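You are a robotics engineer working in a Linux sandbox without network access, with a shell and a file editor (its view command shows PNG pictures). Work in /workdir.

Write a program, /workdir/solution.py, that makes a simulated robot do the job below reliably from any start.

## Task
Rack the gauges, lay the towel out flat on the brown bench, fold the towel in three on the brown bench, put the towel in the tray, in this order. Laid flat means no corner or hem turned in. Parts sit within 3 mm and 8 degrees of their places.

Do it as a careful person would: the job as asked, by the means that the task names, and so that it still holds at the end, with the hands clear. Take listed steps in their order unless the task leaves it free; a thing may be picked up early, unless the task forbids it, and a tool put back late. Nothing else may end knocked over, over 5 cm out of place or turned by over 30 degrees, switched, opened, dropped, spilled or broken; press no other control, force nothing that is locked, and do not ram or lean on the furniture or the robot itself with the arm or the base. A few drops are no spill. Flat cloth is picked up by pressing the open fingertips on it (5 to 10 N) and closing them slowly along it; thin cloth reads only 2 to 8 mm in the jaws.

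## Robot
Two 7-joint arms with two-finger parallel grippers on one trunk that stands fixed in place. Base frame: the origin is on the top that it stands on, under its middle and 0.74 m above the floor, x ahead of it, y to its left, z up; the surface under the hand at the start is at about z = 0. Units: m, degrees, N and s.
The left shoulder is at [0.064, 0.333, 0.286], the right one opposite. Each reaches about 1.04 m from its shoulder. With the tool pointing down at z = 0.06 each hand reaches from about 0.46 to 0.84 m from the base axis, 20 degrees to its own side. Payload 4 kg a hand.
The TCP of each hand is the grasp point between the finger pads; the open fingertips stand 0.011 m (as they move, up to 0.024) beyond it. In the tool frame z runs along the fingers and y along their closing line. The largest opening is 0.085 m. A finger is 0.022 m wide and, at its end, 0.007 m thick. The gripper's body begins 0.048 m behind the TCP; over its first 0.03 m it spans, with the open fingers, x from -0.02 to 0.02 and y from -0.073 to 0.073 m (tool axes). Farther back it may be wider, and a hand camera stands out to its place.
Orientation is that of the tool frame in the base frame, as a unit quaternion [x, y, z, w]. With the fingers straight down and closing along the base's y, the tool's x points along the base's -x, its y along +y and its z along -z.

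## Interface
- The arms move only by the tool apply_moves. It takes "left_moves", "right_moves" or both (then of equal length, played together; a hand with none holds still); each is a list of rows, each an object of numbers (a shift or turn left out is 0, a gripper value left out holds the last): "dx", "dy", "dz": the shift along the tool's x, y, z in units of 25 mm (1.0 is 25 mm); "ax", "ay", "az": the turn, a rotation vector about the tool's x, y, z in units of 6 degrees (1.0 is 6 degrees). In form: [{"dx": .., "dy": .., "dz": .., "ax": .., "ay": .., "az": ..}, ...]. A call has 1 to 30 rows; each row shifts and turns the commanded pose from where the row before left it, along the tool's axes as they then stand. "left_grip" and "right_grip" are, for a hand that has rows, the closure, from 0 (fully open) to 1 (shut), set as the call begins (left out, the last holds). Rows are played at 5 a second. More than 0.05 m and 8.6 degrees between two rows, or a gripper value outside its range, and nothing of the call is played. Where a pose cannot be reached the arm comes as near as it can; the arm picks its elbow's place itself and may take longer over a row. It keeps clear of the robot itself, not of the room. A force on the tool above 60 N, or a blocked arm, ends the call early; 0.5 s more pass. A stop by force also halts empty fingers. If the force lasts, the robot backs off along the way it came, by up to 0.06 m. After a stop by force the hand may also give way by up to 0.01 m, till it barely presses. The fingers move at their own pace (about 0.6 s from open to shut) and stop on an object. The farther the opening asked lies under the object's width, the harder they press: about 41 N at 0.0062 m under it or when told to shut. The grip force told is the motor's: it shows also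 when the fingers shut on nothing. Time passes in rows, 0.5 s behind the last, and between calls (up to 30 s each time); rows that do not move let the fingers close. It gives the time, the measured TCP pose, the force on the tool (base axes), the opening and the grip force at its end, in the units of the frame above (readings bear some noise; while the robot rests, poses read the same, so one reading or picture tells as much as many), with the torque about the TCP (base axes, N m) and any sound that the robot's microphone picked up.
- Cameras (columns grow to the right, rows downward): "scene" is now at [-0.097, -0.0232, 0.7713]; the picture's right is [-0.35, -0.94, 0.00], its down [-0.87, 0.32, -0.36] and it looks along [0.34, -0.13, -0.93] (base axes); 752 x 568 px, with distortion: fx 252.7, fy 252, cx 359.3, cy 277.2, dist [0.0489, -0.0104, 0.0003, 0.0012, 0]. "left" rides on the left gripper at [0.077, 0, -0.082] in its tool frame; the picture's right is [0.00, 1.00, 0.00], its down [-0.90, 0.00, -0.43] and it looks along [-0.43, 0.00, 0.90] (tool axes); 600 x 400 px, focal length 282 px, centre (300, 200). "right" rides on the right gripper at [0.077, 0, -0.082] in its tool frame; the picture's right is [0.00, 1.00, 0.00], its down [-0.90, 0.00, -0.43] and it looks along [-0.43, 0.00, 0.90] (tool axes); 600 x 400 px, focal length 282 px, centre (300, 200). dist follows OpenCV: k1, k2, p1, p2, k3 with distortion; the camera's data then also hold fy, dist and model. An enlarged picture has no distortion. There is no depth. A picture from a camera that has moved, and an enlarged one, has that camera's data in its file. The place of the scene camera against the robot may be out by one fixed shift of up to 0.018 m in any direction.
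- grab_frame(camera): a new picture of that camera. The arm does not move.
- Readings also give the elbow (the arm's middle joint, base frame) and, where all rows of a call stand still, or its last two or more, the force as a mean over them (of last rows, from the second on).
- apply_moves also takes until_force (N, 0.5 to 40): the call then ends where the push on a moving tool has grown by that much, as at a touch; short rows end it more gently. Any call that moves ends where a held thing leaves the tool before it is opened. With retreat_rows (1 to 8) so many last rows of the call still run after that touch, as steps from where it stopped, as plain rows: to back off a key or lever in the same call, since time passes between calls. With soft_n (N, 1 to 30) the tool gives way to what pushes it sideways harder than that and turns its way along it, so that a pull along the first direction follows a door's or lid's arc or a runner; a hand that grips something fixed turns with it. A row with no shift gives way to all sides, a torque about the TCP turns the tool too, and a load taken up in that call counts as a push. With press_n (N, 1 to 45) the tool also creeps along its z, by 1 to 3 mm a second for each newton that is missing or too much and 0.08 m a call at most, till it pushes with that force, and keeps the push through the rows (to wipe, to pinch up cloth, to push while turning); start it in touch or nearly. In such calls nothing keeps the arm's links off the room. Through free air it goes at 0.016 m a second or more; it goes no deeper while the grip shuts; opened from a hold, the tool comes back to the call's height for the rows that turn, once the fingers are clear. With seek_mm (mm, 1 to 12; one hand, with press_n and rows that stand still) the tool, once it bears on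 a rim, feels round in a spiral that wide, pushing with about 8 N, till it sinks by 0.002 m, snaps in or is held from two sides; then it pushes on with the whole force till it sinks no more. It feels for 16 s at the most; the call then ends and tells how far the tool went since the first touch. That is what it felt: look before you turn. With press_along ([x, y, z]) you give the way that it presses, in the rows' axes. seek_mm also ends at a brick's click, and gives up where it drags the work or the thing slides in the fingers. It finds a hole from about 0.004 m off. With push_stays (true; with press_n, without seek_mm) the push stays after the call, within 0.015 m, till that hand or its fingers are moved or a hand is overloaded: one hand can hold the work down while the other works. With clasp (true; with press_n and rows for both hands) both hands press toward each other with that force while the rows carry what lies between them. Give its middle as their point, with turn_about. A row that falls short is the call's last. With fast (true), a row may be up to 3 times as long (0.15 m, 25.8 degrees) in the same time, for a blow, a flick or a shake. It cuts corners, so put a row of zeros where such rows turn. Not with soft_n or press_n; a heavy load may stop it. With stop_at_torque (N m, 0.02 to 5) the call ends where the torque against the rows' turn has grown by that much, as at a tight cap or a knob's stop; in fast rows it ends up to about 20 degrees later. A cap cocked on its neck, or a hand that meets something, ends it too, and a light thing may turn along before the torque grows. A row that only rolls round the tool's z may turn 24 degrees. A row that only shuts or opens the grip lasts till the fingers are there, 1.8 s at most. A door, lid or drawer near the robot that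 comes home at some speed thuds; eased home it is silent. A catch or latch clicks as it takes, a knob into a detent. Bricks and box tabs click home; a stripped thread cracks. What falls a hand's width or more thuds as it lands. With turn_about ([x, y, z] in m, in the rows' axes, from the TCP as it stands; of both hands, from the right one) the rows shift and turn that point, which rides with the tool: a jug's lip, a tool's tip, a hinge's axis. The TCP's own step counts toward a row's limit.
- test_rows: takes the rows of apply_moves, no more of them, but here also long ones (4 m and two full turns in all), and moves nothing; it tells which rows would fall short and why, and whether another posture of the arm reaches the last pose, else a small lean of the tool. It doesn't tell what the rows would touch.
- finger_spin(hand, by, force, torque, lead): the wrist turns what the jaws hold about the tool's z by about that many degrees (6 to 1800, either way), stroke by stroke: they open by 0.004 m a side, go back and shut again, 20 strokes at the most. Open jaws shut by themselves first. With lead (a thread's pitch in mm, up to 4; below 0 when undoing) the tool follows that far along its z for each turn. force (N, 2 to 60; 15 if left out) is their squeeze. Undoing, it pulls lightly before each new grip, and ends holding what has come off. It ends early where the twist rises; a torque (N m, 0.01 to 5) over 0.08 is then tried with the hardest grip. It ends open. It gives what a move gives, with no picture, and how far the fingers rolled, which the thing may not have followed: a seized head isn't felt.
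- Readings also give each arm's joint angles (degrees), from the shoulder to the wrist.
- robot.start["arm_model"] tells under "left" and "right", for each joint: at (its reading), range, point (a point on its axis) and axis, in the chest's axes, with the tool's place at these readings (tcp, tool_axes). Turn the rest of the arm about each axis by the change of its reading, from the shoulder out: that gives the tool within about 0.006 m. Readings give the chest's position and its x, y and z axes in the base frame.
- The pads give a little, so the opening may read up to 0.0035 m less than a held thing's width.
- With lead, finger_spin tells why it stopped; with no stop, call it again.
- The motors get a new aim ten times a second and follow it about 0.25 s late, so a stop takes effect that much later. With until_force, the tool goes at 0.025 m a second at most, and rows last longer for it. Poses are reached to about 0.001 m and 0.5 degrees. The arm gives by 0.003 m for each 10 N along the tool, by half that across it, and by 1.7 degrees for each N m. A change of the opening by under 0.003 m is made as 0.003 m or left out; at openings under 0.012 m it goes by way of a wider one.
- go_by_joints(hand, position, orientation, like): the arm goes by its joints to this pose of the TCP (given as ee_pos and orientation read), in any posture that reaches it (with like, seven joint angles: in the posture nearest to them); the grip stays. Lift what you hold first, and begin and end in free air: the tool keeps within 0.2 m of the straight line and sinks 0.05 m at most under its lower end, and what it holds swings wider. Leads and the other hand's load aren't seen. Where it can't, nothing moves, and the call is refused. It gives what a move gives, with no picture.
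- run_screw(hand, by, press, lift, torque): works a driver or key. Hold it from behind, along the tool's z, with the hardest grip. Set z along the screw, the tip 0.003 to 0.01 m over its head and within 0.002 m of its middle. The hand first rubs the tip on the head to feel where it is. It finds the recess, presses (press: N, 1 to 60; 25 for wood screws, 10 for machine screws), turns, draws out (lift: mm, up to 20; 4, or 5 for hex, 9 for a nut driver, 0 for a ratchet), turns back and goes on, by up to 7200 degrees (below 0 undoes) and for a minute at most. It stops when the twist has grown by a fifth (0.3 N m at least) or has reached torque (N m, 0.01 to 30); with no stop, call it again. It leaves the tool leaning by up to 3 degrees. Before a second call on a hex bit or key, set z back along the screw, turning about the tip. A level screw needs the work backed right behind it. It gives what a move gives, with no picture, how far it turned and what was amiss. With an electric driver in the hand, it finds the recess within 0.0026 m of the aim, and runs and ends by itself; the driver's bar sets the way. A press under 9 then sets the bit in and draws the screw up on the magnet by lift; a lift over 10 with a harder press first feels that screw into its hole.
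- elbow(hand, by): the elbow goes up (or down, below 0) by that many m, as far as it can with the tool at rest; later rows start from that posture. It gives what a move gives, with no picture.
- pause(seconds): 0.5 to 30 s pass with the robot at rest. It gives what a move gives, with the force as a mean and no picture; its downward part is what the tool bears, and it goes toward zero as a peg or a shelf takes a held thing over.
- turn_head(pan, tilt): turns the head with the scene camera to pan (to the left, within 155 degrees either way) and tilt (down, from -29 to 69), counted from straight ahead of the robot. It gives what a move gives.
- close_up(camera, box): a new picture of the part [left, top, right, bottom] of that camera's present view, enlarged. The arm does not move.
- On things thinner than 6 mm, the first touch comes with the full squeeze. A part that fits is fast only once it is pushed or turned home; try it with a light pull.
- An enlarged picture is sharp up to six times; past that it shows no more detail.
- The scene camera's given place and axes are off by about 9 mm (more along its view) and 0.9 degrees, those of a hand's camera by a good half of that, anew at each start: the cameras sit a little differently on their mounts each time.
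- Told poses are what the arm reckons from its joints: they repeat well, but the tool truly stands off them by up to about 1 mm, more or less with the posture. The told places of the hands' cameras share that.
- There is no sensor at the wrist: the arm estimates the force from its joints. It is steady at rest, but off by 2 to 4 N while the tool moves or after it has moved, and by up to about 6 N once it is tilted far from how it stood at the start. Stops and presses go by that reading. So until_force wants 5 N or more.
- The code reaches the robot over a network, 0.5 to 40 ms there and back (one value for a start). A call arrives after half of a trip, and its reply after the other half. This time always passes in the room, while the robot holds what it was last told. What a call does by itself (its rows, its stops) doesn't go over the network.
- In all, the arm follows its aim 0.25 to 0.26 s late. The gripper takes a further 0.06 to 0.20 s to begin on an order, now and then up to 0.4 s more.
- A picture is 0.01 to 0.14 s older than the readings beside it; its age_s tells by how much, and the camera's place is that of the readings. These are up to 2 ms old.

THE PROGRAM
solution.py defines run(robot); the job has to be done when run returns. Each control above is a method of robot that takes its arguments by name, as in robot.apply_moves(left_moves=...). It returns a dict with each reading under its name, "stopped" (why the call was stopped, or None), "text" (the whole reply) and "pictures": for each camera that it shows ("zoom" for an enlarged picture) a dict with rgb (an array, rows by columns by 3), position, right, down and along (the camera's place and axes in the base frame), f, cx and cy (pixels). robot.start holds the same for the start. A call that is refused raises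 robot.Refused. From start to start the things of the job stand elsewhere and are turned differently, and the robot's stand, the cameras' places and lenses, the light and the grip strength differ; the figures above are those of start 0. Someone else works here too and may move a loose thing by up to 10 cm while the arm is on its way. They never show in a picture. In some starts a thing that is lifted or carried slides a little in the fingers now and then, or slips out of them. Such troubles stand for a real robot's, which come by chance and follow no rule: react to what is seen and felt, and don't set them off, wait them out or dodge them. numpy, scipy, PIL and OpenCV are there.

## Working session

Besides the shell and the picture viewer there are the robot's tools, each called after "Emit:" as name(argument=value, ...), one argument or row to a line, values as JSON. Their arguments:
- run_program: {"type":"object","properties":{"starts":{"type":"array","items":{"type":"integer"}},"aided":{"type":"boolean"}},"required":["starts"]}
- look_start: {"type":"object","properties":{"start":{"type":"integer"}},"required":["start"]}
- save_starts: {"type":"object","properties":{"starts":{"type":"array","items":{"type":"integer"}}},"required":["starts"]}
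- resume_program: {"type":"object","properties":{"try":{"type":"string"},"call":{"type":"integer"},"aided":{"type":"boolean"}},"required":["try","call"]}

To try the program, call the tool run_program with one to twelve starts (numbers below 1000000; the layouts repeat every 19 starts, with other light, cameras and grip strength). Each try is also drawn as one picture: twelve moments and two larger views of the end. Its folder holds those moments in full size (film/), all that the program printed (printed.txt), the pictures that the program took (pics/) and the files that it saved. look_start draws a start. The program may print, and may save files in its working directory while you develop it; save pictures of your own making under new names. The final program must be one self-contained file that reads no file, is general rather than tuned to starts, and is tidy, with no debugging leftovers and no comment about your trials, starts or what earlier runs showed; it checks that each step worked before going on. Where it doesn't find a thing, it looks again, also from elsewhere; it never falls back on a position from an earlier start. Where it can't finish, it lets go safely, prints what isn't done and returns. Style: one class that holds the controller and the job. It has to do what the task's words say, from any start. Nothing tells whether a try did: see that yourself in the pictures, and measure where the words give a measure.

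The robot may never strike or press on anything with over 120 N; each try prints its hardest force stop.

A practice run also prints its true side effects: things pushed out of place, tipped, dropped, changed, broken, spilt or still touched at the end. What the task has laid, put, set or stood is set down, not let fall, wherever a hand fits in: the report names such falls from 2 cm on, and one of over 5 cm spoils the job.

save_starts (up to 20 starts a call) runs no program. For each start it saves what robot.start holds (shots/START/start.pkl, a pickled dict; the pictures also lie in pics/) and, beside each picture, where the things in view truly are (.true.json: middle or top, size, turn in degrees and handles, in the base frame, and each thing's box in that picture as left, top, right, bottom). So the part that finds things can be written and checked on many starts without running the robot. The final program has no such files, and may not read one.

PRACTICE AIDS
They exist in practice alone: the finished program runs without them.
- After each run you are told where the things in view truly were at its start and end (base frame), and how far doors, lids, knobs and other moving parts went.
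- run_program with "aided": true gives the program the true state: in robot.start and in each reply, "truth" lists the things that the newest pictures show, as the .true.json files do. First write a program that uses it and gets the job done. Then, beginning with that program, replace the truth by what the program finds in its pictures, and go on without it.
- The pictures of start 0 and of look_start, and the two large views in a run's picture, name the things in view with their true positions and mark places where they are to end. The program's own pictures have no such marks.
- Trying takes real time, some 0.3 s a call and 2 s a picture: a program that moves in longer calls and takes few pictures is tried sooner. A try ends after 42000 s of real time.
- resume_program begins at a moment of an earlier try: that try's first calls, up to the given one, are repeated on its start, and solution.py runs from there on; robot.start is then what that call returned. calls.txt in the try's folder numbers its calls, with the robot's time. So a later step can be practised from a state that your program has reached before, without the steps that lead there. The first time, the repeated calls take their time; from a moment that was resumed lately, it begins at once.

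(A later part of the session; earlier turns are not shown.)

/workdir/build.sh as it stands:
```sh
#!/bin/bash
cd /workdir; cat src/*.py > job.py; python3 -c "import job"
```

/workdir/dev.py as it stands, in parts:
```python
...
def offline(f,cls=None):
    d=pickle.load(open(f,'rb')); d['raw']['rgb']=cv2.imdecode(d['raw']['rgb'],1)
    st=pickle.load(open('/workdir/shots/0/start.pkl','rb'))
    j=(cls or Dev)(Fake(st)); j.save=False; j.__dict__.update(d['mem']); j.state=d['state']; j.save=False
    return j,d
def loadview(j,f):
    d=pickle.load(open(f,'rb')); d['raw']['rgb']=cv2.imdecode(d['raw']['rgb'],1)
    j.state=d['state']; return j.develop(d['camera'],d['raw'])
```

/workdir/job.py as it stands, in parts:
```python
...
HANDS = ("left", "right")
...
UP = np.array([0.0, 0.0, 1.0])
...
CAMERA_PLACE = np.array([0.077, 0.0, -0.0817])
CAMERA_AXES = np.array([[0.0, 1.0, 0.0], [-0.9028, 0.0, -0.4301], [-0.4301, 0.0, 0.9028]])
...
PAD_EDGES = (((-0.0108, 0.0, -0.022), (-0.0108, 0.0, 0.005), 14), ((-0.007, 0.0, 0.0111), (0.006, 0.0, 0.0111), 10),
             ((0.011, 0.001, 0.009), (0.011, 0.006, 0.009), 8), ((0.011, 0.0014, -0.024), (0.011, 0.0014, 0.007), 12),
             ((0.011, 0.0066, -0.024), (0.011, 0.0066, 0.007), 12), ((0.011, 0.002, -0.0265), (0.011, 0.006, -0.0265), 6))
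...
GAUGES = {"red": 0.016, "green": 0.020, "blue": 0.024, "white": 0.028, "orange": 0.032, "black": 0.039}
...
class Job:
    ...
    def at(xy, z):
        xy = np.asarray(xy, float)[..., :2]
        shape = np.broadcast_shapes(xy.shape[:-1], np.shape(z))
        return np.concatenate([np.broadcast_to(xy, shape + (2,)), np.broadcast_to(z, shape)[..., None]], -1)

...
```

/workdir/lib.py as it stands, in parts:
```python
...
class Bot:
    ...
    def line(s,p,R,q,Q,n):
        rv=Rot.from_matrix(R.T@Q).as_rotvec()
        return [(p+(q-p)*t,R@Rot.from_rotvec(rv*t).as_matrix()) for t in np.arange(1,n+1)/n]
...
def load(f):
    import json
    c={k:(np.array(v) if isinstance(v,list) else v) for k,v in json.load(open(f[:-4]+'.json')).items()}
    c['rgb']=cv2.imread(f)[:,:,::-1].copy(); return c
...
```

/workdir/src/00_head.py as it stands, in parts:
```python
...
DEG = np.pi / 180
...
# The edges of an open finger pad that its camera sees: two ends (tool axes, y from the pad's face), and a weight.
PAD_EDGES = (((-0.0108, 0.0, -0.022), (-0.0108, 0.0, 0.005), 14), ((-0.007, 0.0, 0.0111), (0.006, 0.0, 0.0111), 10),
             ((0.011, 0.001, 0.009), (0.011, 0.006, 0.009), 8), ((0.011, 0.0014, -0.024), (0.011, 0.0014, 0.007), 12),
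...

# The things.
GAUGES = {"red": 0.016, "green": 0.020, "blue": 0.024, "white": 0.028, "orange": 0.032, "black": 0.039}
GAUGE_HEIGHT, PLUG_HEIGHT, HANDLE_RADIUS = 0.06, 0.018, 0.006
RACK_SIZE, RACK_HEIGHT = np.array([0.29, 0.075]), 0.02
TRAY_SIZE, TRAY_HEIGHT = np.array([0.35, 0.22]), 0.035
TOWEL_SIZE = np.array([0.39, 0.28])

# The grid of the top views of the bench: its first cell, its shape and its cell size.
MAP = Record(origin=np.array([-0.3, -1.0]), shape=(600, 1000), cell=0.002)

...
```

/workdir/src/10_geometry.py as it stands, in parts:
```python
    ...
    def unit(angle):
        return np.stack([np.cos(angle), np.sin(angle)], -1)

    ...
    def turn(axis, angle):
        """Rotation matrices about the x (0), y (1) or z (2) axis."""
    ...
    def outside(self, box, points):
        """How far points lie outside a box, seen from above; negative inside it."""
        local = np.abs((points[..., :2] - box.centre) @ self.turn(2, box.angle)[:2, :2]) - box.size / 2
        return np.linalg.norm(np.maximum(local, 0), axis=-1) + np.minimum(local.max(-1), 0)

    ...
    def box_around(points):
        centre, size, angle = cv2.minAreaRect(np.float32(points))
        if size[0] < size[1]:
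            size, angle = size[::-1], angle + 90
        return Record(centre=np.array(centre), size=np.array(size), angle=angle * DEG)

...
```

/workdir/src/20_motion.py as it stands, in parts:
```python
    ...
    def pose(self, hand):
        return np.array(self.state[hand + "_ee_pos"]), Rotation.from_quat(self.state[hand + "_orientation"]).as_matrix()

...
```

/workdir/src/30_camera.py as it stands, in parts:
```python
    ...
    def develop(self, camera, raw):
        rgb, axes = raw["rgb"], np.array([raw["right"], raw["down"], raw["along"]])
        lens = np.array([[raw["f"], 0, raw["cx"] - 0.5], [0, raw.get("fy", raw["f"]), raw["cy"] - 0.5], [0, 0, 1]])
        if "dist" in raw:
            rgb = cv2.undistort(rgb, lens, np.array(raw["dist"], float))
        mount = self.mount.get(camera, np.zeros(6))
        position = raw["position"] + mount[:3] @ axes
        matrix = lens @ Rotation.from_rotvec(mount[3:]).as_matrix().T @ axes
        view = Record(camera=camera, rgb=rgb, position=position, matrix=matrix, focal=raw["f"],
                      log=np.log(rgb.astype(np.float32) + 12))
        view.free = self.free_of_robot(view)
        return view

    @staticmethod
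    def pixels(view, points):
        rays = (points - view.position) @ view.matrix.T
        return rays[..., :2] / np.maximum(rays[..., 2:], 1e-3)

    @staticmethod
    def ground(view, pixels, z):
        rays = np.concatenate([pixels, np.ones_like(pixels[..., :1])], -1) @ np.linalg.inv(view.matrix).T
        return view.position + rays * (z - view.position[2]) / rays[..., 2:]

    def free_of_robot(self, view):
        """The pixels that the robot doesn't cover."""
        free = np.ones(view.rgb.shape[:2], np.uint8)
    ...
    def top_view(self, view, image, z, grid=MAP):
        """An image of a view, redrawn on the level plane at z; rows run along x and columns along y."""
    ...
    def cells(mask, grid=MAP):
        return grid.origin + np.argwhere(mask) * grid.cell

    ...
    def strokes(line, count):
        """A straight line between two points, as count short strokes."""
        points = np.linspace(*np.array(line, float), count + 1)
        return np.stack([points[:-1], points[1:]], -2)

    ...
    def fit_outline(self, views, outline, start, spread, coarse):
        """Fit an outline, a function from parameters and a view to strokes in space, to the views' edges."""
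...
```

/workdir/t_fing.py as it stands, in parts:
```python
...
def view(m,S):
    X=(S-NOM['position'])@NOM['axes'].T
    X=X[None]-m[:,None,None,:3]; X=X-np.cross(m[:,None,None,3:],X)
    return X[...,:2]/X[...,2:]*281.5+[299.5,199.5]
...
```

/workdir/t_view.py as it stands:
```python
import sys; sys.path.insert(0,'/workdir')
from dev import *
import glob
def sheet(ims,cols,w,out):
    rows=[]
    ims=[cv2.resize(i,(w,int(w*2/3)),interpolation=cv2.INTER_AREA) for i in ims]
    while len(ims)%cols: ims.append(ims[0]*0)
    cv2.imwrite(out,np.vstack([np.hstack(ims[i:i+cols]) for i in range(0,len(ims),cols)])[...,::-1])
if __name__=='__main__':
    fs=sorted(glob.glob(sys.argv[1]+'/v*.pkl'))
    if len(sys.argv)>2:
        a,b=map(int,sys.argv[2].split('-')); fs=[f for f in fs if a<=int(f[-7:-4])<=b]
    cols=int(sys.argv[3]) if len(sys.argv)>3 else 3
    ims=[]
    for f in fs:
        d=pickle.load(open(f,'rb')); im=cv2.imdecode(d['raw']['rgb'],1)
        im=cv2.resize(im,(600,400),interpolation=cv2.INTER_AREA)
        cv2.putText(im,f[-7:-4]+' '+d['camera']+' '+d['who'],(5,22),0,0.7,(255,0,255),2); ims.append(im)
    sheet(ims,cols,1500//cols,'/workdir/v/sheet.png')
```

```bash
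cd /workdir && cat > t_bias.py <<'E'
from dev import *
import glob
from t_view import sheet
def outline(j,R,base,axis,view,rh=0.006,hp=0.018,H=0.06):
    across=np.cross(axis,view.position-base); across/=np.linalg.norm(across,axis=-1,keepdims=True)
    toward=np.cross(across,axis)
    frame=np.stack([across,toward,np.broadcast_to(axis,across.shape)],-2)
    def ring(r,z,a,b,n):
        t=np.linspace(a,b,n+1); p=j.at(np.asarray(r)[...,None,None]*j.unit(t),np.asarray(z)[...,None]); return np.stack([p[...,:-1,:],p[...,1:,:]],-2)
    N=len(base); one=np.ones(N)
    parts=[ring(rh*one,H*one,0,2*np.pi,24),ring(R*one,hp*one,-0.25*np.pi,1.25*np.pi,24),ring(R*one,0*one,0,np.pi,10)]
    for s in(-1,1):
        z=np.linspace(hp*one+0.003,H*one,11).T; p=j.at(np.stack([s*rh*one,0*one],-1)[:,None],z); parts.append(np.stack([p[:,:-1],p[:,1:]],-2))
    loc=np.concatenate(parts,1)
    return base[:,None,None]+loc@frame[:,None]
if __name__=='__main__':
  ims=[];res=[]
  for s in (0,1,3,4,6,8,9,10,12,14,16,17):
    fs=sorted(glob.glob(f'runs/007_start{s}/v*.pkl'))
    if len(fs)<10: continue
    j,d=offline(fs[-1])
    for f in fs[9:]:
        v=loadview(j,f)
        T=[t for t in j.state['truth'] if 'gauge' in t['name']]
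        t=min(T,key=lambda t:np.linalg.norm(np.array(t['centre'][:2])-j.pose(v.camera)[0][:2])); n=t['name'].split()[0]
        c=np.array(t['centre'][:2])
        fn=lambda p,view: outline(j,GAUGES[n]/2,j.at(p[:,:2],p[:,2]),UP,view,p[:,3],p[:,4])
        p,sc=j.fit_outline([v],fn,[*c,0,0.006,0.018],[.002,.002,.002,.0004,.002],12)
        R=j.pose(v.camera)[1]
        print(s,v.camera,n,((j.at(p[:2]-c,p[2]))@R*1000).round(1),(p[3:]*1000).round(2),round(sc,2))
        im=v.rgb.copy()
        for a,b in j.pixels(v,fn(p[None],v))[0]: cv2.line(im,tuple(np.int32(a*16)),tuple(np.int32(b*16)),(0,255,255),1,cv2.LINE_AA,4)
        ims.append(im)
  sheet(ims[:16],4,380,'v/sheet.png')
E
time python3 t_bias.py
```

```text
0 right red [1.5 1.1 0.6] [ 6.97 20.57] 0.62
0 right orange [ 1.6  0.6 -0.5] [ 6.31 17.83] 0.69
1 right red [ 2.5 -0.2  0.6] [ 6.89 20.89] 0.65
1 right blue [-0.2  0.4  2.6] [ 7.05 18.85] 0.73
1 right orange [ 1.1 -0.   0.7] [ 6.77 18.76] 0.75
3 right red [ 0.3 -0.5  0.2] [ 6.88 20.55] 0.6
3 left blue [ 1.1 -1.1  1.1] [ 6.9 19.7] 0.51
3 right orange [0.6 0.9 1.4] [ 6.89 19.94] 0.63
4 right blue [0.  0.8 2.5] [ 7.06 19.2 ] 0.76
4 right orange [ 1.3 -1.1  2. ] [ 6.87 18.69] 0.73
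6 right red [ 1.2 -1.3  0.6] [ 6.92 20.03] 0.65
6 right blue [ 3.2 -0.   1.2] [ 7.01 19.43] 0.69
6 right orange [-1.4  0.   2.9] [ 6.97 20.16] 0.81
8 right red [0.7 0.9 1.2] [ 6.94 20.32] 0.67
8 right blue [0.  1.4 1.5] [ 6.96 19.67] 0.68
9 right blue [-0.  -0.4  0.8] [ 6.96 19.25] 0.61
12 right red [ 1.8  0.3 -0.2] [ 6.87 20.09] 0.63
12 right blue [ 0.8 -0.7  1.8] [ 7.   19.31] 0.7
12 right orange [1.2 0.1 0.5] [ 6.32 17.09] 0.67
14 right red [ 2.  -0.8 -0. ] [ 6.88 19.38] 0.65
14 right blue [1.5 0.1 1. ] [ 6.96 20.04] 0.73
14 right orange [1.1 0.1 1. ] [ 6.99 20.17] 0.71
17 right red [ 1.3 -0.4  0.1] [ 6.88 20.04] 0.65
17 right blue [ 2.9 -0.2  0.2] [ 6.82 19.74] 0.68
17 right orange [0.4 0.6 2. ] [ 6.96 19.1 ] 0.73
real	0m6.091s
user	0m6.012s
sys	0m0.344s
```

View /workdir/v/sheet.png

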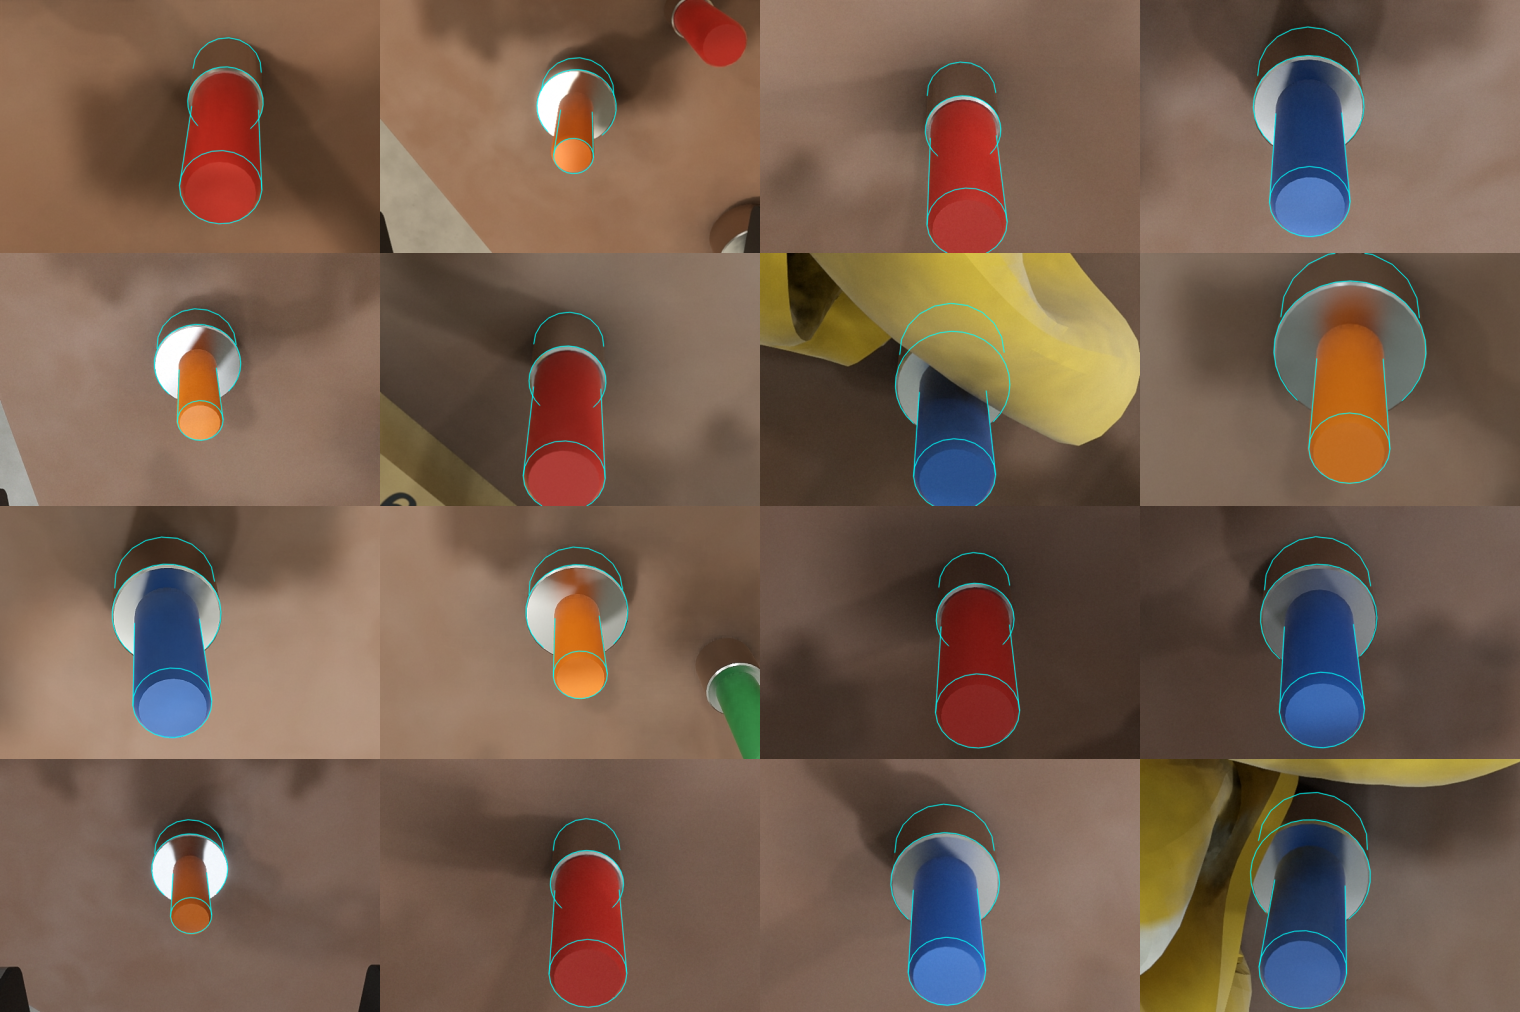

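```bash
cd /workdir && cat > t_bias2.py <<'E'
from dev import *
import glob
from t_bias import outline
A=[];B=[];M=[];K=[]
for s in (0,1,3,4,6,8,9,10,12,14,16,17):
    fs=sorted(glob.glob(f'runs/007_start{s}/v*.pkl'))
    j,d=offline(fs[-1]); M+=[j.mount[h] for h in HANDS]
    for f in fs[1:]:
        v=loadview(j,f)
        for t in j.state['truth']:
            if 'gauge' not in t['name']: continue
            n=t['name'].split()[0]; c=np.array(t['centre'][:2])
            q=j.pixels(v,j.at(c,np.array([0,0.03,0.06]))).round().astype(int)
            if not((q>=10).all() and (q<[590,390]).all() and v.free[q[:,1],q[:,0]].all()): continue
            fn=lambda p,view: outline(j,GAUGES[n]/2,j.at(p[:,:2],0),UP,view,0.007,0.0197,0.0595)
            p,sc=j.fit_outline([v],fn,c,[.004,.004],v.focal*0.003/np.linalg.norm(v.position-j.at(c,0)))
            if sc<0.55: continue
            axes=CAMERA_AXES@j.pose(v.camera)[1].T
            Pt=axes@(j.at(c,0.035)-v.position); Pf=axes@(j.at(p,0.035)-v.position)
            pr=lambda P:P[:2]/P[2]*Pt[2]
            J=np.array([(pr(Pt-e[:3]-np.cross(e[3:],Pt))-pr(Pt))/1e-5 for e in np.eye(6)*1e-5]).T
            A.append(J);B.append(pr(Pf)-pr(Pt));K.append((s,v.camera,Pt[2]))
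A=np.array(A);B=np.array(B);D=np.array([k[2] for k in K])
pickle.dump((A,B,K,M),open('v/bias.pkl','wb'))
w=1/(0.0007+0.004*D)
for it in range(5):
    x=np.linalg.lstsq((A*w[:,None,None]).reshape(-1,6),(B*w[:,None]).ravel(),rcond=None)[0]
    r=B-A@x; w=1/(0.0007+0.004*D)/np.maximum(1,np.linalg.norm(r,axis=1)/(0.0007+0.004*D)/2)
print('bias',x*1000,'mean mount',np.mean(M,0)*1000,np.std(M,0)*1000)
for lo,hi in((0,.25),(.25,.4),(.4,1)):
    m=(D>lo)&(D<hi); print(m.sum(),B[m].mean(0)*1000,B[m].std(0)*1000,r[m].mean(0)*1000,r[m].std(0)*1000)
E
time python3 t_bias2.py
```

```text
bias [  0.0136  -0.515    0.0009 -12.7569  -0.2519  -0.3875] mean mount [-0.3703  1.7578  2.5316 14.8939 -0.8172  0.7031] [2.727  2.899  6.8024 6.1826 4.6996 7.2395]
23 [ 0.0102 -1.3863] [0.6471 0.7705] [-0.0254  0.3019] [0.649  0.7757]
231 [ 0.1    -4.3754] [1.3729 1.6736] [-0.0056 -0.0367] [1.2636 1.6684]
21 [-0.3053 -4.0275] [1.2578 2.483 ] [0.068  1.2261] [1.5613 2.7832]
real	0m49.527s
user	0m47.155s
sys	0m3.160s
```

```bash
cd /workdir && cat > t_pad.py <<'E'
from dev import *
b=np.array([0,-0.0005,0,-0.0128,0,0])
out=[]
for a,c,n in PAD_EDGES:
    r=[]
    for p in (a,c):
        l=(np.array(p)-CAMERA_PLACE)@CAMERA_AXES.T; l=l+b[:3]+np.cross(b[3:],l); r.append(tuple(np.round(l@CAMERA_AXES+CAMERA_PLACE,4).tolist()))
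    out.append((*r,n))
print(out)
E
python3 t_pad.py; python3 - <<'E'
import pickle,numpy as np
A,B,K,M=pickle.load(open('/workdir/v/bias.pkl','rb'))
r=B-A@np.array([0,-0.0005,0,-0.0128,0,0])
ks=sorted(set(k[:2] for k in K))
for k in ks:
    m=np.array([x[:2]==k and x[2]>.25 for x in K]); print(k,m.sum(),(r[m].mean(0)*1000).round(1),(r[m].std(0)*1000).round(1))
E
```

```text
[((-0.0111, 0.0, -0.0229), (-0.0115, 0.0, 0.0041), 14), ((-0.0077, 0.0, 0.0102), (0.0053, 0.0, 0.0104), 10), ((0.0103, 0.001, 0.0084), (0.0103, 0.006, 0.0084), 8), ((0.0107, 0.0014, -0.0246), (0.0103, 0.0014, 0.0064), 12), ((0.0107, 0.0066, -0.0246), (0.0103, 0.0066, 0.0064), 12), ((0.0107, 0.002, -0.0271), (0.0107, 0.006, -0.0271), 6)]
(0, 'right') 20 [ 0.1 -0.2] [0.7 0.3]
(1, 'left') 1 [ 1.4 -0.2] [0. 0.]
(1, 'right') 21 [-0.2 -1.1] [0.5 0.6]
(3, 'left') 9 [-1.   1.5] [1.1 0.7]
(3, 'right') 17 [1.1 3.2] [1.4 1.1]
(4, 'left') 2 [-1.   3.8] [1.6 0.2]
(4, 'right') 24 [-0.7 -0.9] [0.4 0.8]
(6, 'right') 18 [-0.7 -0.2] [0.9 1.4]
(8, 'left') 1 [0.6 2.8] [0. 0.]
(8, 'right') 21 [1.9 0.6] [0.5 0.7]
(9, 'right') 16 [ 1.7 -0. ] [0.5 0.9]
(10, 'left') 1 [ 2.7 -0.3] [0. 0.]
(10, 'right') 18 [ 0.6 -0.7] [0.6 0.8]
(12, 'left') 2 [-0.4 -0.3] [0.5 0. ]
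(12, 'right') 22 [-0.1 -1.1] [0.6 0.4]
(14, 'left') 1 [-5.1  5.7] [0. 0.]
(14, 'right') 20 [-0.6 -0.3] [0.8 0.4]
(16, 'left') 9 [-0.5  5.7] [1.4 0.6]
(16, 'right') 6 [-2.2 -1.1] [1.2 0.8]
(17, 'right') 23 [ 0.3 -0.9] [0.9 1. ]
```

```bash
cd /workdir && python3 - <<'E'
import re
s=open('src/00_head.py').read()
a=s.index('PAD_EDGES ='); b=s.index('# The things.')
s=s[:a]+'''PAD_EDGES = (((-0.0111, 0, -0.023), (-0.0115, 0, 0.004), 14), ((-0.0077, 0, 0.0102), (0.0053, 0, 0.0104), 10),
             ((0.0103, 0.001, 0.0084), (0.0103, 0.006, 0.0084), 8), ((0.0107, 0.002, -0.0271), (0.0107, 0.006, -0.0271), 6),
             ((0.0107, 0.0014, -0.0246), (0.0103, 0.0014, 0.0064), 12),
             ((0.0107, 0.0066, -0.0246), (0.0103, 0.0066, 0.0064), 12))

'''+s[b:]
s=s.replace('GAUGE_HEIGHT, PLUG_HEIGHT, HANDLE_RADIUS = 0.06, 0.018, 0.006','GAUGE_HEIGHT, PLUG_HEIGHT, HANDLE_RADIUS = 0.0595, 0.0197, 0.007')
open('src/00_head.py','w').write(s)
s=open('dev.py').read()
s=s.replace("j.state=d['state']; j.save=False\n","j.state=d['state']; j.save=False\n    if '/007_' in f: j.mount={h:m+[0,-0.0005,0,-0.0128,0,0] for h,m in j.mount.items()}\n")
open('dev.py','w').write(s)
E
./build.sh; cat > t_hs.py <<'E'
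from dev import *
import glob
H=np.zeros((180,100)); 
import collections
ims=[]
for s in (0,1,3,4,6,8,9,10,12,14,16,17):
    fs=sorted(glob.glob(f'runs/007_start{s}/v*.pkl'))
    j,d=offline(fs[-1]); H=np.zeros((90,100))
    for f in fs[3:9]:
        v=loadview(j,f)
        px=np.stack(np.meshgrid(np.arange(600),np.arange(400)),-1).astype(float)
        m=(j.outside(j.bench,j.ground(v,px,0))<-0.01)&(v.free>0)
        hsv=cv2.cvtColor(cv2.GaussianBlur(v.rgb,(0,0),.8).astype(np.float32)/255,cv2.COLOR_RGB2HSV)[m]
        H+=np.histogram2d((hsv[:,0]+15)%360,hsv[:,1],bins=(90,100),range=((0,90),(0,1)))[0]
    im=cv2.applyColorMap(np.uint8(np.clip(np.log1p(H)*28,0,255)),cv2.COLORMAP_JET); im=cv2.resize(im,None,fx=3.7,fy=3.7,interpolation=0)
    for h in range(0,80,10): cv2.line(im,(0,int((h+15)*3.7)),(370,int((h+15)*3.7)),(255,255,255),1); cv2.putText(im,str(h),(340,int((h+15)*3.7)),0,.4,(255,255,255))
    for x in range(0,100,20): cv2.line(im,(int(x*3.7),0),(int(x*3.7),400),(255,255,255),1)
    ims.append(im)
cv2.imwrite('v/sheet.png',np.vstack([np.hstack(ims[i:i+4]) for i in (0,4,8)]))
E
python3 t_hs.py
```

```text
(no output)
```

View /workdir/v/sheet.png

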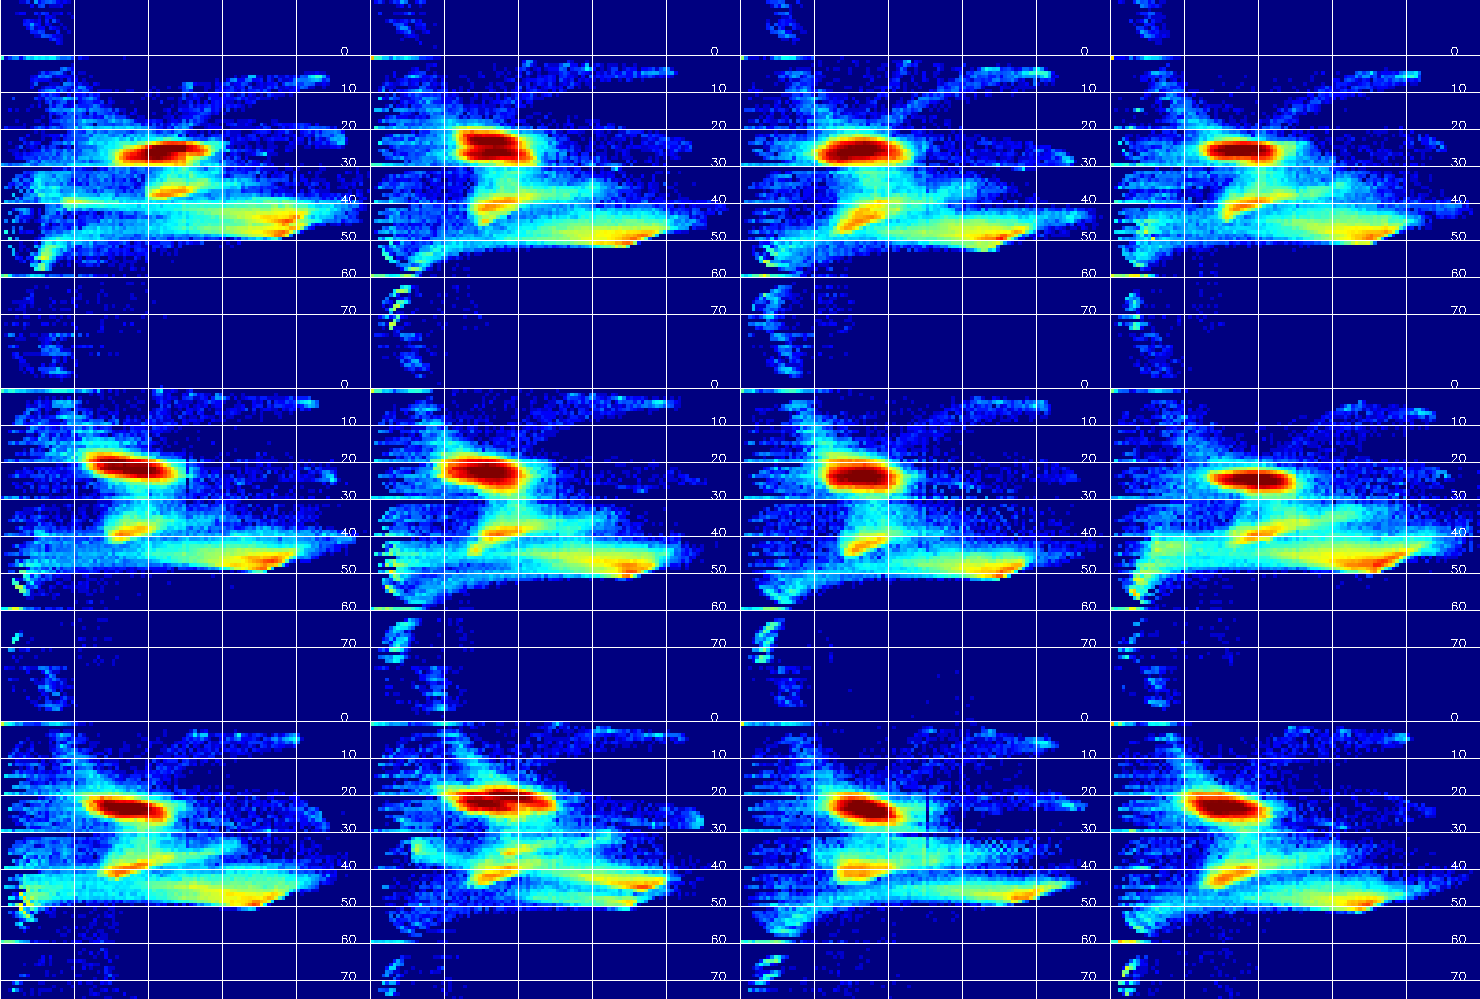

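```bash
cd /workdir && python3 - <<'E'
s=open('src/00_head.py').read()
s=s.replace('''# The grid of the top views''','''# Ranges of hue (degrees), saturation and brightness (the bench's is 1) of the things' colours.
COLOURS = {"red": (-20, 12, 0.40, 2, 0.3, 9), "green": (85, 170, 0.20, 2, 0.3, 9), "blue": (195, 245, 0.25, 2, 0.2, 9),
           "white": (-99, 399, -1, 0.20, 1.25, 9), "orange": (14, 34, 0.55, 2, 0.7, 9), "black": (-99, 399, -1, 0.15, -1, 1.1),
           "steel": (-99, 399, -1, 0.18, 0.6, 9), "brown": (10, 31, 0.14, 0.62, 0.1, 1.7), "wood": (32, 48, 0.24, 0.57, 1.1, 9),
           "yellow": (38, 62, 0.50, 2, 0.1, 9)}

# The grid of the top views''')
s=s.replace('origin=np.array([-0.3, -1.0]), shape=(600, 1000)','origin=np.array([-0.55, -1.05]), shape=(800, 1050)')
s=s.replace('RACK_SIZE, RACK_HEIGHT = np.array([0.29, 0.075]), 0.02','''RACK_SIZE, RACK_HEIGHT = np.array([0.29, 0.075]), 0.02
HOLES = {"red": -0.1185, "green": -0.076, "blue": -0.032, "white": 0.013, "orange": 0.06, "black": 0.11}''')
open('src/00_head.py','w').write(s)
s=open('src/30_camera.py').read()
s=s.replace('''        view.free = self.free_of_robot(view)
        return view
''','''        view.free = self.free_of_robot(view)
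        view.hsv = cv2.cvtColor(cv2.GaussianBlur(rgb.astype(np.float32) / 255, (0, 0), 0.7), cv2.COLOR_RGB2HSV)
        hue, saturation, value = np.moveaxis(view.hsv, -1, 0)
        hue[hue > 300] -= 360
        brown = (np.abs(hue - 22) < 9) & (np.abs(saturation - 0.38) < 0.2) & (view.free > 0)
        value /= np.percentile(value[brown], 65) if brown.mean() > 0.03 else 0.45
        return view

    @staticmethod
    def colour(view, name):
        """How surely each pixel has this colour, from 0 to 1."""
        low, high = np.float32(COLOURS[name]).reshape(3, 2).T
        inside = np.minimum(view.hsv - low, high - view.hsv) / np.float32([4, 0.1, 0.25])
        return np.clip(inside + 0.5, 0, 1).prod(-1) * view.free
''')
open('src/30_camera.py','w').write(s)
E
cat > src/40_find.py <<'E'

    # ------------------------------------------------------------------ finding things

    def mosaic(self, views, colour, z, grid=MAP):
        """The share of the views that show this colour at each cell of a level plane, and how many show the cell."""
        seen = sum(self.top_view(view, np.float32(view.free), z, grid) for view in views)
        return sum(self.top_view(view, self.colour(view, colour), z, grid) for view in views) / (seen + 0.05), seen

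    @staticmethod
    def patches(mask, least=1):
        """The connected parts of a mask with so many cells at least, the largest first."""
        _, labels, stats, _ = cv2.connectedComponentsWithStats(np.uint8(mask))
        areas = stats[1:, cv2.CC_STAT_AREA]
        return [labels == index + 1 for index in np.argsort(-areas)[:8] if areas[index] >= least]

    @staticmethod
    def morph(mask, operation, radius):
        disc = cv2.getStructuringElement(cv2.MORPH_ELLIPSE, (2 * radius + 1,) * 2)
        return cv2.morphologyEx(np.uint8(mask), operation, disc) > 0

    def ring(self, centre, radius, first=0.0, last=1.0, count=24):
        """Strokes along a level circle, from one share of a turn to another."""
        points = centre + self.at(radius * self.unit(2 * np.pi * np.linspace(first, last, count + 1)), 0.0)
        return np.stack([points[:-1], points[1:]], -2)

    def rectangle(self, size, z, inset=0.0, count=16):
        """Strokes along the sides of a level rectangle around the origin, short of its corners by inset."""
        x, y = size / 2
        sides = [[[side * x, inset - y, z], [side * x, y - inset, z]] for side in (-1, 1)]
        sides += [[[inset - x, side * y, z], [x - inset, side * y, z]] for side in (-1, 1)]
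        return np.concatenate([self.strokes(side, count) for side in sides])

    def laid(self, strokes, trials):
        """Strokes of a thing that lies level, for trial values of its x, y and angle."""
        return strokes @ np.swapaxes(self.turn(2, trials[:, 2:3]), -1, -2) + self.at(trials, 0.0)[:, None, None]

    def find_bench(self, view):
        """The bench's outline from a picture that shows it as a whole."""
        brown, seen = self.mosaic([view], "brown", 0.0)
        brown = self.morph(brown > 0.5, cv2.MORPH_OPEN, 12)
        parts = [part for part in self.patches(brown, 1500) if np.linalg.norm(self.cells(part), axis=1).min() < 0.55]
        return self.fit_bench([view], self.box_around(self.cells(np.any(parts, 0))), 0.02) if parts else None

    def fit_bench(self, views, box, spread):
        """Move each edge of the bench's outline to where the views show the brown top ending."""
        sides = self.rectangle(np.array([2.0, 2.0]), 0.0, count=40)

        def outline(trials, _):
            low, high = (-box.size / 2 + trials[:, :2])[:, None, None], (box.size / 2 + trials[:, 2:4])[:, None, None]
            local = self.at(low + (high - low) * (sides[..., :2] + 1) / 2, 0.0)
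            return local @ np.swapaxes(self.turn(2, box.angle + trials[:, 4:]), -1, -2) + self.at(box.centre, 0.0)

        views = [Record(**{**vars(view), "log": np.dstack([self.colour(view, "brown") * 0.3, view.log * 0.3])})
                 for view in views]
        fit, _ = self.fit_outline(views, outline, np.zeros(5), [spread] * 4 + [0.015], 8)
        return self.box_around(outline(fit[None], None).reshape(-1, 3)[:, :2])

    def find_level(self, views, colour, size, z, strokes):
        """The box of a coloured thing of known size and outline, which may be turned end for end."""
        share, _ = self.mosaic(views, colour, z)
        mask = self.morph(self.morph(share > 0.4, cv2.MORPH_OPEN, 1), cv2.MORPH_CLOSE, 4)
        fits = []
        for part in self.patches(mask & self.on_bench(), 0.2 * size.prod() / MAP.cell ** 2)[:3]:
            box = self.box_around(self.cells(part))
            spread = [0.004 + np.abs(box.size - size).max() / 3] * 2 + [0.04]
            for angle in (box.angle, box.angle + np.pi):
                fits.append(self.fit_outline(views, lambda trials, _: self.laid(strokes, trials), [*box.centre, angle],
                                             spread, 4))
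        if fits:
            fit, score = max(fits, key=lambda fit: fit[1])
            return Record(centre=fit[:2], angle=fit[2], size=size, score=score)

    def on_bench(self, margin=0.0):
        mask = np.zeros(MAP.shape, np.uint8)
        corners = self.corners(Record(centre=self.bench.centre, angle=self.bench.angle, size=self.bench.size - 2 * margin))
        return cv2.fillConvexPoly(mask, np.int32((corners - MAP.origin)[:, ::-1] / MAP.cell), 1) > 0

    def rack_outline(self):
        holes = [self.ring([HOLES[name], HOLE_LINE, RACK_HEIGHT], size / 2 + HOLE_RIM) for name, size in GAUGES.items()]
        return np.concatenate([self.rectangle(RACK_SIZE, RACK_HEIGHT), *holes])

    def tray_outline(self):
        return self.rectangle(TRAY_SIZE - 0.002, TRAY_HEIGHT, 0.015, 24)

    def gauge_outline(self, name, base, axis, view):
        """Strokes along the edges that a view shows of gauges with their plugs' ends at base."""
        across = np.cross(axis, view.position - base)
        across /= np.linalg.norm(across, axis=-1, keepdims=True)
        frame = np.stack(np.broadcast_arrays(across, np.cross(across, axis), axis), -2)
        radius = GAUGES[name] / 2
        local = [self.ring(GAUGE_HEIGHT * UP, HANDLE_RADIUS - 0.0003, count=20), self.ring(0 * UP, radius, 0, 0.5, 10),
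                 self.ring(PLUG_HEIGHT * UP, radius, -0.12, 0.62)]
        local += [self.strokes([[x, 0, PLUG_HEIGHT + 0.003], [x, 0, GAUGE_HEIGHT]], 10)
                  for x in (-HANDLE_RADIUS, HANDLE_RADIUS)]
        return base[:, None, None] + np.concatenate(local) @ frame[:, None]

    def sample(self, view, image, points):
        return cv2.remap(image, np.float32(self.pixels(view, points).reshape(1, -1, 2)), None, cv2.INTER_LINEAR)[0]

    def handle_match(self, views, name, base, axis):
        """How well the views show the colour of this gauge's handle along an axis."""
        points = base + np.linspace(0.03, GAUGE_HEIGHT, 7)[:, None] * axis
        seen = sum(self.sample(view, np.float32(view.free), points).sum() for view in views)
        return sum(self.sample(view, self.colour(view, name), points).sum() for view in views) / (seen + 0.5)

    def find_standing(self, views, name, allowed):
        """The likeliest place of a gauge that stands on the bench, as a record with its base, axis and score."""
        share = np.mean([self.mosaic(views, name, z)[0] for z in (0.035, 0.047, 0.058)], 0)
        votes = cv2.GaussianBlur(share, (0, 0), 1.5) - cv2.GaussianBlur(share, (0, 0), 7)
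        if name in ("white", "black"):
            steel = self.mosaic(views, "steel", PLUG_HEIGHT)[0]
            votes += 0.5 * (cv2.GaussianBlur(steel, (0, 0), 4) - cv2.GaussianBlur(steel, (0, 0), 12))
        peaks = (votes == ndimage.maximum_filter(votes, 11)) & (votes > 0.08) & allowed
        found = []
        for place in self.cells(peaks)[np.argsort(-votes[peaks])[:5]]:
            near = [view for view in views if self.sample(view, view.free, self.at(place, np.array([0.02, 0.05]))).all()]
            if near:
                found.append(self.fit_standing(near, name, self.at(place, 0.0), 0.004))
        return max(found, key=lambda gauge: gauge.score, default=None)

    def fit_standing(self, views, name, base, spread):
        coarse = max(view.focal / np.linalg.norm(view.position - base) for view in views) * spread * 0.6
        fit, edges = self.fit_outline(
            views, lambda trials, view: self.gauge_outline(name, self.at(trials, base[2]), UP, view), base[:2],
            [spread] * 2, max(coarse, 1.3))
        base = self.at(fit, base[2])
        match = self.handle_match(views, name, base, UP)
        return Record(base=base, axis=UP, edges=edges, match=match, score=(edges - 0.3) * min(1.0, 0.2 + match * 1.3))
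E
sed -i 's/^HOLES = .*/&\nHOLE_LINE, HOLE_RIM = 0.0, 0.001/' src/00_head.py
./build.sh; cat > t_find.py <<'E'
from dev import *
import glob
from t_view import sheet
ims=[]
for s in map(int,sys.argv[1:] or (0,1,3,4,6,8,9,10,12,14,16,17)):
    fs=sorted(glob.glob(f'runs/007_start{s}/v*.pkl'))
    j,d=offline(fs[-1]); T={}
    for f in fs:
        for t in pickle.load(open(f,'rb'))['state']['truth']: T.setdefault(t['name'],t)
    true=j.bench; t0=time.time()
    def err(b,t): 
        c=j.corners(b); u=j.corners(t); return (np.linalg.norm(c[:,None]-u[None],axis=-1).min(0)*1000).round().astype(int)
    b0=j.find_bench(loadview(j,fs[0]))
    vs=[loadview(j,f) for f in fs[3:9]]
    j.bench=b1=j.fit_bench(vs,b0,0.025)
    tr=j.find_level(vs,'blue',TRAY_SIZE,TRAY_HEIGHT,j.tray_outline()); t=T['blue tray']
    rk=j.find_level(vs,'wood',RACK_SIZE,RACK_HEIGHT,j.rack_outline())
    print(s,'bench',err(b0,true),err(b1,true),'tray',err(tr,Record(centre=np.array(t['centre'][:2]),size=np.array(t['size'][:2]),angle=t['yaw']*DEG)),round(tr.score,2),'rack',rk.centre,round(rk.angle/DEG),round(rk.score,2),'t',round(time.time()-t0))
    o=[]
    for n in GAUGES:
        g=j.find_standing(vs,n,j.on_bench()); o.append('%s %.0f %.2f %.2f'%(n[:3],1000*np.linalg.norm(g.base[:2]-T[n+' plug gauge']['centre'][:2]),g.edges,g.match) if g else n+' NONE')
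    print('    ',' | '.join(o),round(time.time()-t0),flush=True)
    pickle.dump(rk,open(f'v/rack{s}.pkl','wb'))
E
time python3 t_find.py
```

```text
0 bench [ 1 29 45 24] [13 15 15 16] tray [3 4 5 4] 0.64 rack [ 0.2358 -0.5338] 90 0.51 t 10
     red 1 0.79 0.98 | gre 1 0.75 0.97 | blu 1 0.79 0.97 | whi 1 0.86 0.69 | ora 1 0.95 0.96 | bla 0 0.96 0.29 18
1 bench [10 29 32 11] [13 13 13 15] tray [2 1 1 1] 0.54 rack [ 0.2365 -0.234 ] 90 0.63 t 8
     red 1 0.72 0.94 | gre 1 0.72 0.98 | blu 2 0.80 0.98 | whi 2 0.87 0.75 | ora 0 0.85 0.90 | bla 1 0.86 0.96 15
3 bench [37 37 32 49] [12 12 14 14] tray [5 4 2 4] 0.48 rack [ 0.2332 -0.185 ] 90 0.57 t 9
     red 3 0.63 0.98 | gre 3 0.63 0.98 | blu 3 0.67 0.98 | whi 3 0.61 0.83 | ora 4 0.74 0.74 | bla 2 0.74 0.96 19
4 bench [21 29 30  5] [10 15 14 13] tray [4 4 4 4] 0.51 rack [ 0.2359 -0.2333] 90 0.64 t 12
     red 1 0.78 0.98 | gre 1 0.76 0.98 | blu 2 0.82 0.98 | whi 1 0.92 0.86 | ora 0 0.87 0.57 | bla 1 0.76 0.91 22
6 bench [16 42 28 10] [16 14 16 16] tray [1 4 4 2] 0.66 rack [ 0.2365 -0.5339] 90 0.53 t 9
     red 2 0.76 0.91 | gre 2 0.84 0.98 | blu 2 0.90 0.98 | whi 0 0.87 0.88 | ora 3 0.87 0.93 | bla 2 0.94 0.54 19
8 bench [81 81 34 29] [99 98 18 16] tray [2 3 5 4] 0.55 rack [ 0.2348 -0.2352] 90 0.6 t 10
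     red 2 0.69 0.98 | gre 2 0.73 0.98 | blu 2 0.82 0.98 | whi 2 0.85 0.90 | ora 2 0.74 0.93 | bla 2 0.72 0.95 18
9 bench [46 37 29 38] [12 16 19 17] tray [4 5 6 5] 0.63 rack [ 0.2351 -0.5369] 90 0.51 t 10
     red 3 0.71 0.98 | gre 15 0.61 0.88 | blu 1 0.86 0.97 | whi 2 0.84 0.63 | ora 2 0.91 0.96 | bla 2 0.86 0.76 17
10 bench [100  87  11  51] [86 86 19 18] tray [3 2 1 2] 0.51 rack [ 0.0712 -0.1909] 45 0.58 t 10
     red 2 0.73 0.97 | gre 2 0.70 0.97 | blu 1 0.76 0.98 | whi 0 0.76 0.98 | ora 1 0.77 0.93 | bla 1 0.85 0.96 20
12 bench [57 48 29 28] [15 12 12 15] tray [3 3 3 3] 0.48 rack [ 0.2369 -0.2336] 90 0.61 t 12
     red 1 0.71 0.98 | gre 1 0.69 0.98 | blu 1 0.83 0.98 | whi 1 0.77 0.74 | ora 1 0.81 0.96 | bla 1 0.81 0.98 21
14 bench [54 63 50 15] [14 23 22 14] tray [5 5 6 6] 0.49 rack [ 0.2357 -0.2335] 90 0.63 t 12
     red 1 0.73 0.98 | gre 1 0.80 0.98 | blu 0 0.88 0.98 | whi 7 0.74 0.42 | ora 0 0.87 0.65 | bla 1 0.98 0.92 22
16 bench [47 36 27 39] [28 27 13 15] tray [3 3 3 3] 0.52 rack [0.2128 0.0866] 270 0.61 t 11
     red 4 0.72 0.98 | gre 4 0.73 0.98 | blu 3 0.65 0.98 | whi 4 0.72 0.58 | ora 3 0.69 0.95 | bla 4 0.75 0.72 19
17 bench [42 67 61 29] [14 50 48 14] tray [3 1 3 4] 0.49 rack [ 0.2364 -0.1841] 90 0.65 t 10
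     red 1 0.70 0.98 | gre 1 0.74 0.98 | blu 1 0.85 0.98 | whi 1 0.79 0.73 | ora 1 0.87 0.64 | bla 1 0.85 0.97 17
real	3m47.191s
user	3m55.086s
sys	0m5.893s
```

```bash
cd /workdir && cat > t_rack.py <<'E'
from dev import *
import glob
R=[];ims=[]
for s in (0,1,4,6,8,12,14,16,17,10):
    fs=sorted(glob.glob(f'runs/007_start{s}/v*.pkl'))
    j,d=offline(fs[-1]); rk=pickle.load(open(f'v/rack{s}.pkl','rb'))
    vs=[loadview(j,f) for f in fs[3:9]]
    vs=[v for v in vs if j.sample(v,v.free,j.at(j.corners(rk),0.02)).sum()>=3]
    P=np.array([[*rk.centre,rk.angle]])
    base=j.rectangle(np.array([2.,2.]),0)
    def fo(t,_): 
        loc=j.at(base[None,...,:2]*t[:,None,None,3:5]/2,t[:,5,None,None])
        return loc@np.swapaxes(j.turn(2,t[:,2:3]),-1,-2)+j.at(t,0.)[:,None,None]
    f,sc=j.fit_outline(vs,fo,[*P[0],.29,.075,.02],[.003,.003,.01,.004,.004,.0001],3); P=f[None,:3]
    row=[*f[3:5]]
    for n in GAUGES:
        def ho(t,_):
            r=j.ring(0*UP,1.)[None]*t[:,2,None,None,None]+j.at(t,0.02)[:,None,None]
            return r@j.turn(2,P[0,2]).T+j.at(P[0],0.)
        g,sc=j.fit_outline(vs,ho,[HOLES[n],0,GAUGES[n]/2+.001],[.003,.003,.001],3); row+=[g[0],g[1],g[2]-GAUGES[n]/2]
    R.append(row); print(s,len(vs),(np.array(row)*1000).round(1))
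    g=np.stack(np.meshgrid(np.arange(-.16,.16,.0004),np.arange(.05,-.05,-.0004)),-1)
    v=min(vs,key=lambda v:np.linalg.norm(v.position[:2]-rk.centre))
    ims.append(cv2.remap(v.rgb,np.float32(j.pixels(v,j.at(g,0.02)@j.turn(2,P[0,2]).T+j.at(P[0],0.))),None,1))
print((np.median(R,0)*1000).round(1))
cv2.imwrite('v/sheet.png',np.vstack([np.hstack(ims[i:i+2]) for i in (0,2,6)])[...,::-1])
E
time python3 t_rack.py
```

```text
0 2 [ 294.5   75.3 -118.     2.3    0.3  -74.7    2.5    0.5  -30.6    2.4    0.6   14.     3.     1.    61.9    2.9    1.   112.6    2.4    0.8]
1 3 [ 293.5   75.1 -118.3    2.1    0.4  -75.4    2.2    0.5  -31.2    2.1    0.7   13.7    2.3    0.8   60.4    2.8    1.2  111.6    2.3    1.2]
4 3 [ 293.4   74.8 -118.4    2.2    0.7  -75.4    2.4    0.8  -31.5    2.4    0.9   13.5    2.5    1.    60.4    2.2    1.6  111.9    2.5    1.1]
6 2 [ 294.4   74.9 -118.3    2.3    0.5  -74.9    2.5    0.6  -31.3    1.8    0.4   14.7    1.8    2.    61.6    2.9    1.2  112.5    2.8    0.8]
8 3 [ 294.1   75.4 -119.     2.6   -0.2  -75.5    2.5    0.2  -31.4    2.6    0.4   13.3    2.7    0.4   60.3    1.9    1.   111.3    2.2    0.7]
12 3 [ 294.    74.9 -118.2    2.3    0.4  -75.1    2.2    0.5  -31.2    2.3    0.6   13.7    2.3    0.6   61.     2.6    1.   111.7    2.4    1.1]
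14 3 [ 293.6   74.7 -118.6    2.4    0.5  -75.4    2.4    0.7  -31.4    2.6    0.7   13.3    2.5    0.6   60.7    1.5    1.1  111.7    2.4    1.1]
16 4 [ 289.3   77.4 -118.     2.5   -0.8  -77.7    4.     0.1  -33.7    4.3    0.7   12.     3.6    1.2   59.6    2.5    1.1  113.6   -0.    -0.1]
17 3 [ 292.9   73.9 -118.     2.8    0.7  -75.1    2.7    0.8  -31.3    2.7    0.8   14.1    1.7    0.9   61.     2.3    0.8  111.8    2.8    0.6]
10 1 [ 294.1   76.  -117.6    3.    -0.9  -74.5    2.7   -0.1  -30.3    2.5    0.    14.5    2.8    0.3   61.8    2.6    0.4  112.5    2.2    0.4]
[ 293.8   75.  -118.2    2.4    0.4  -75.2    2.5    0.5  -31.3    2.5    0.7   13.7    2.5    0.9   60.9    2.5    1.   111.8    2.4    0.8]
real	0m15.482s
user	0m15.163s
sys	0m0.167s
```

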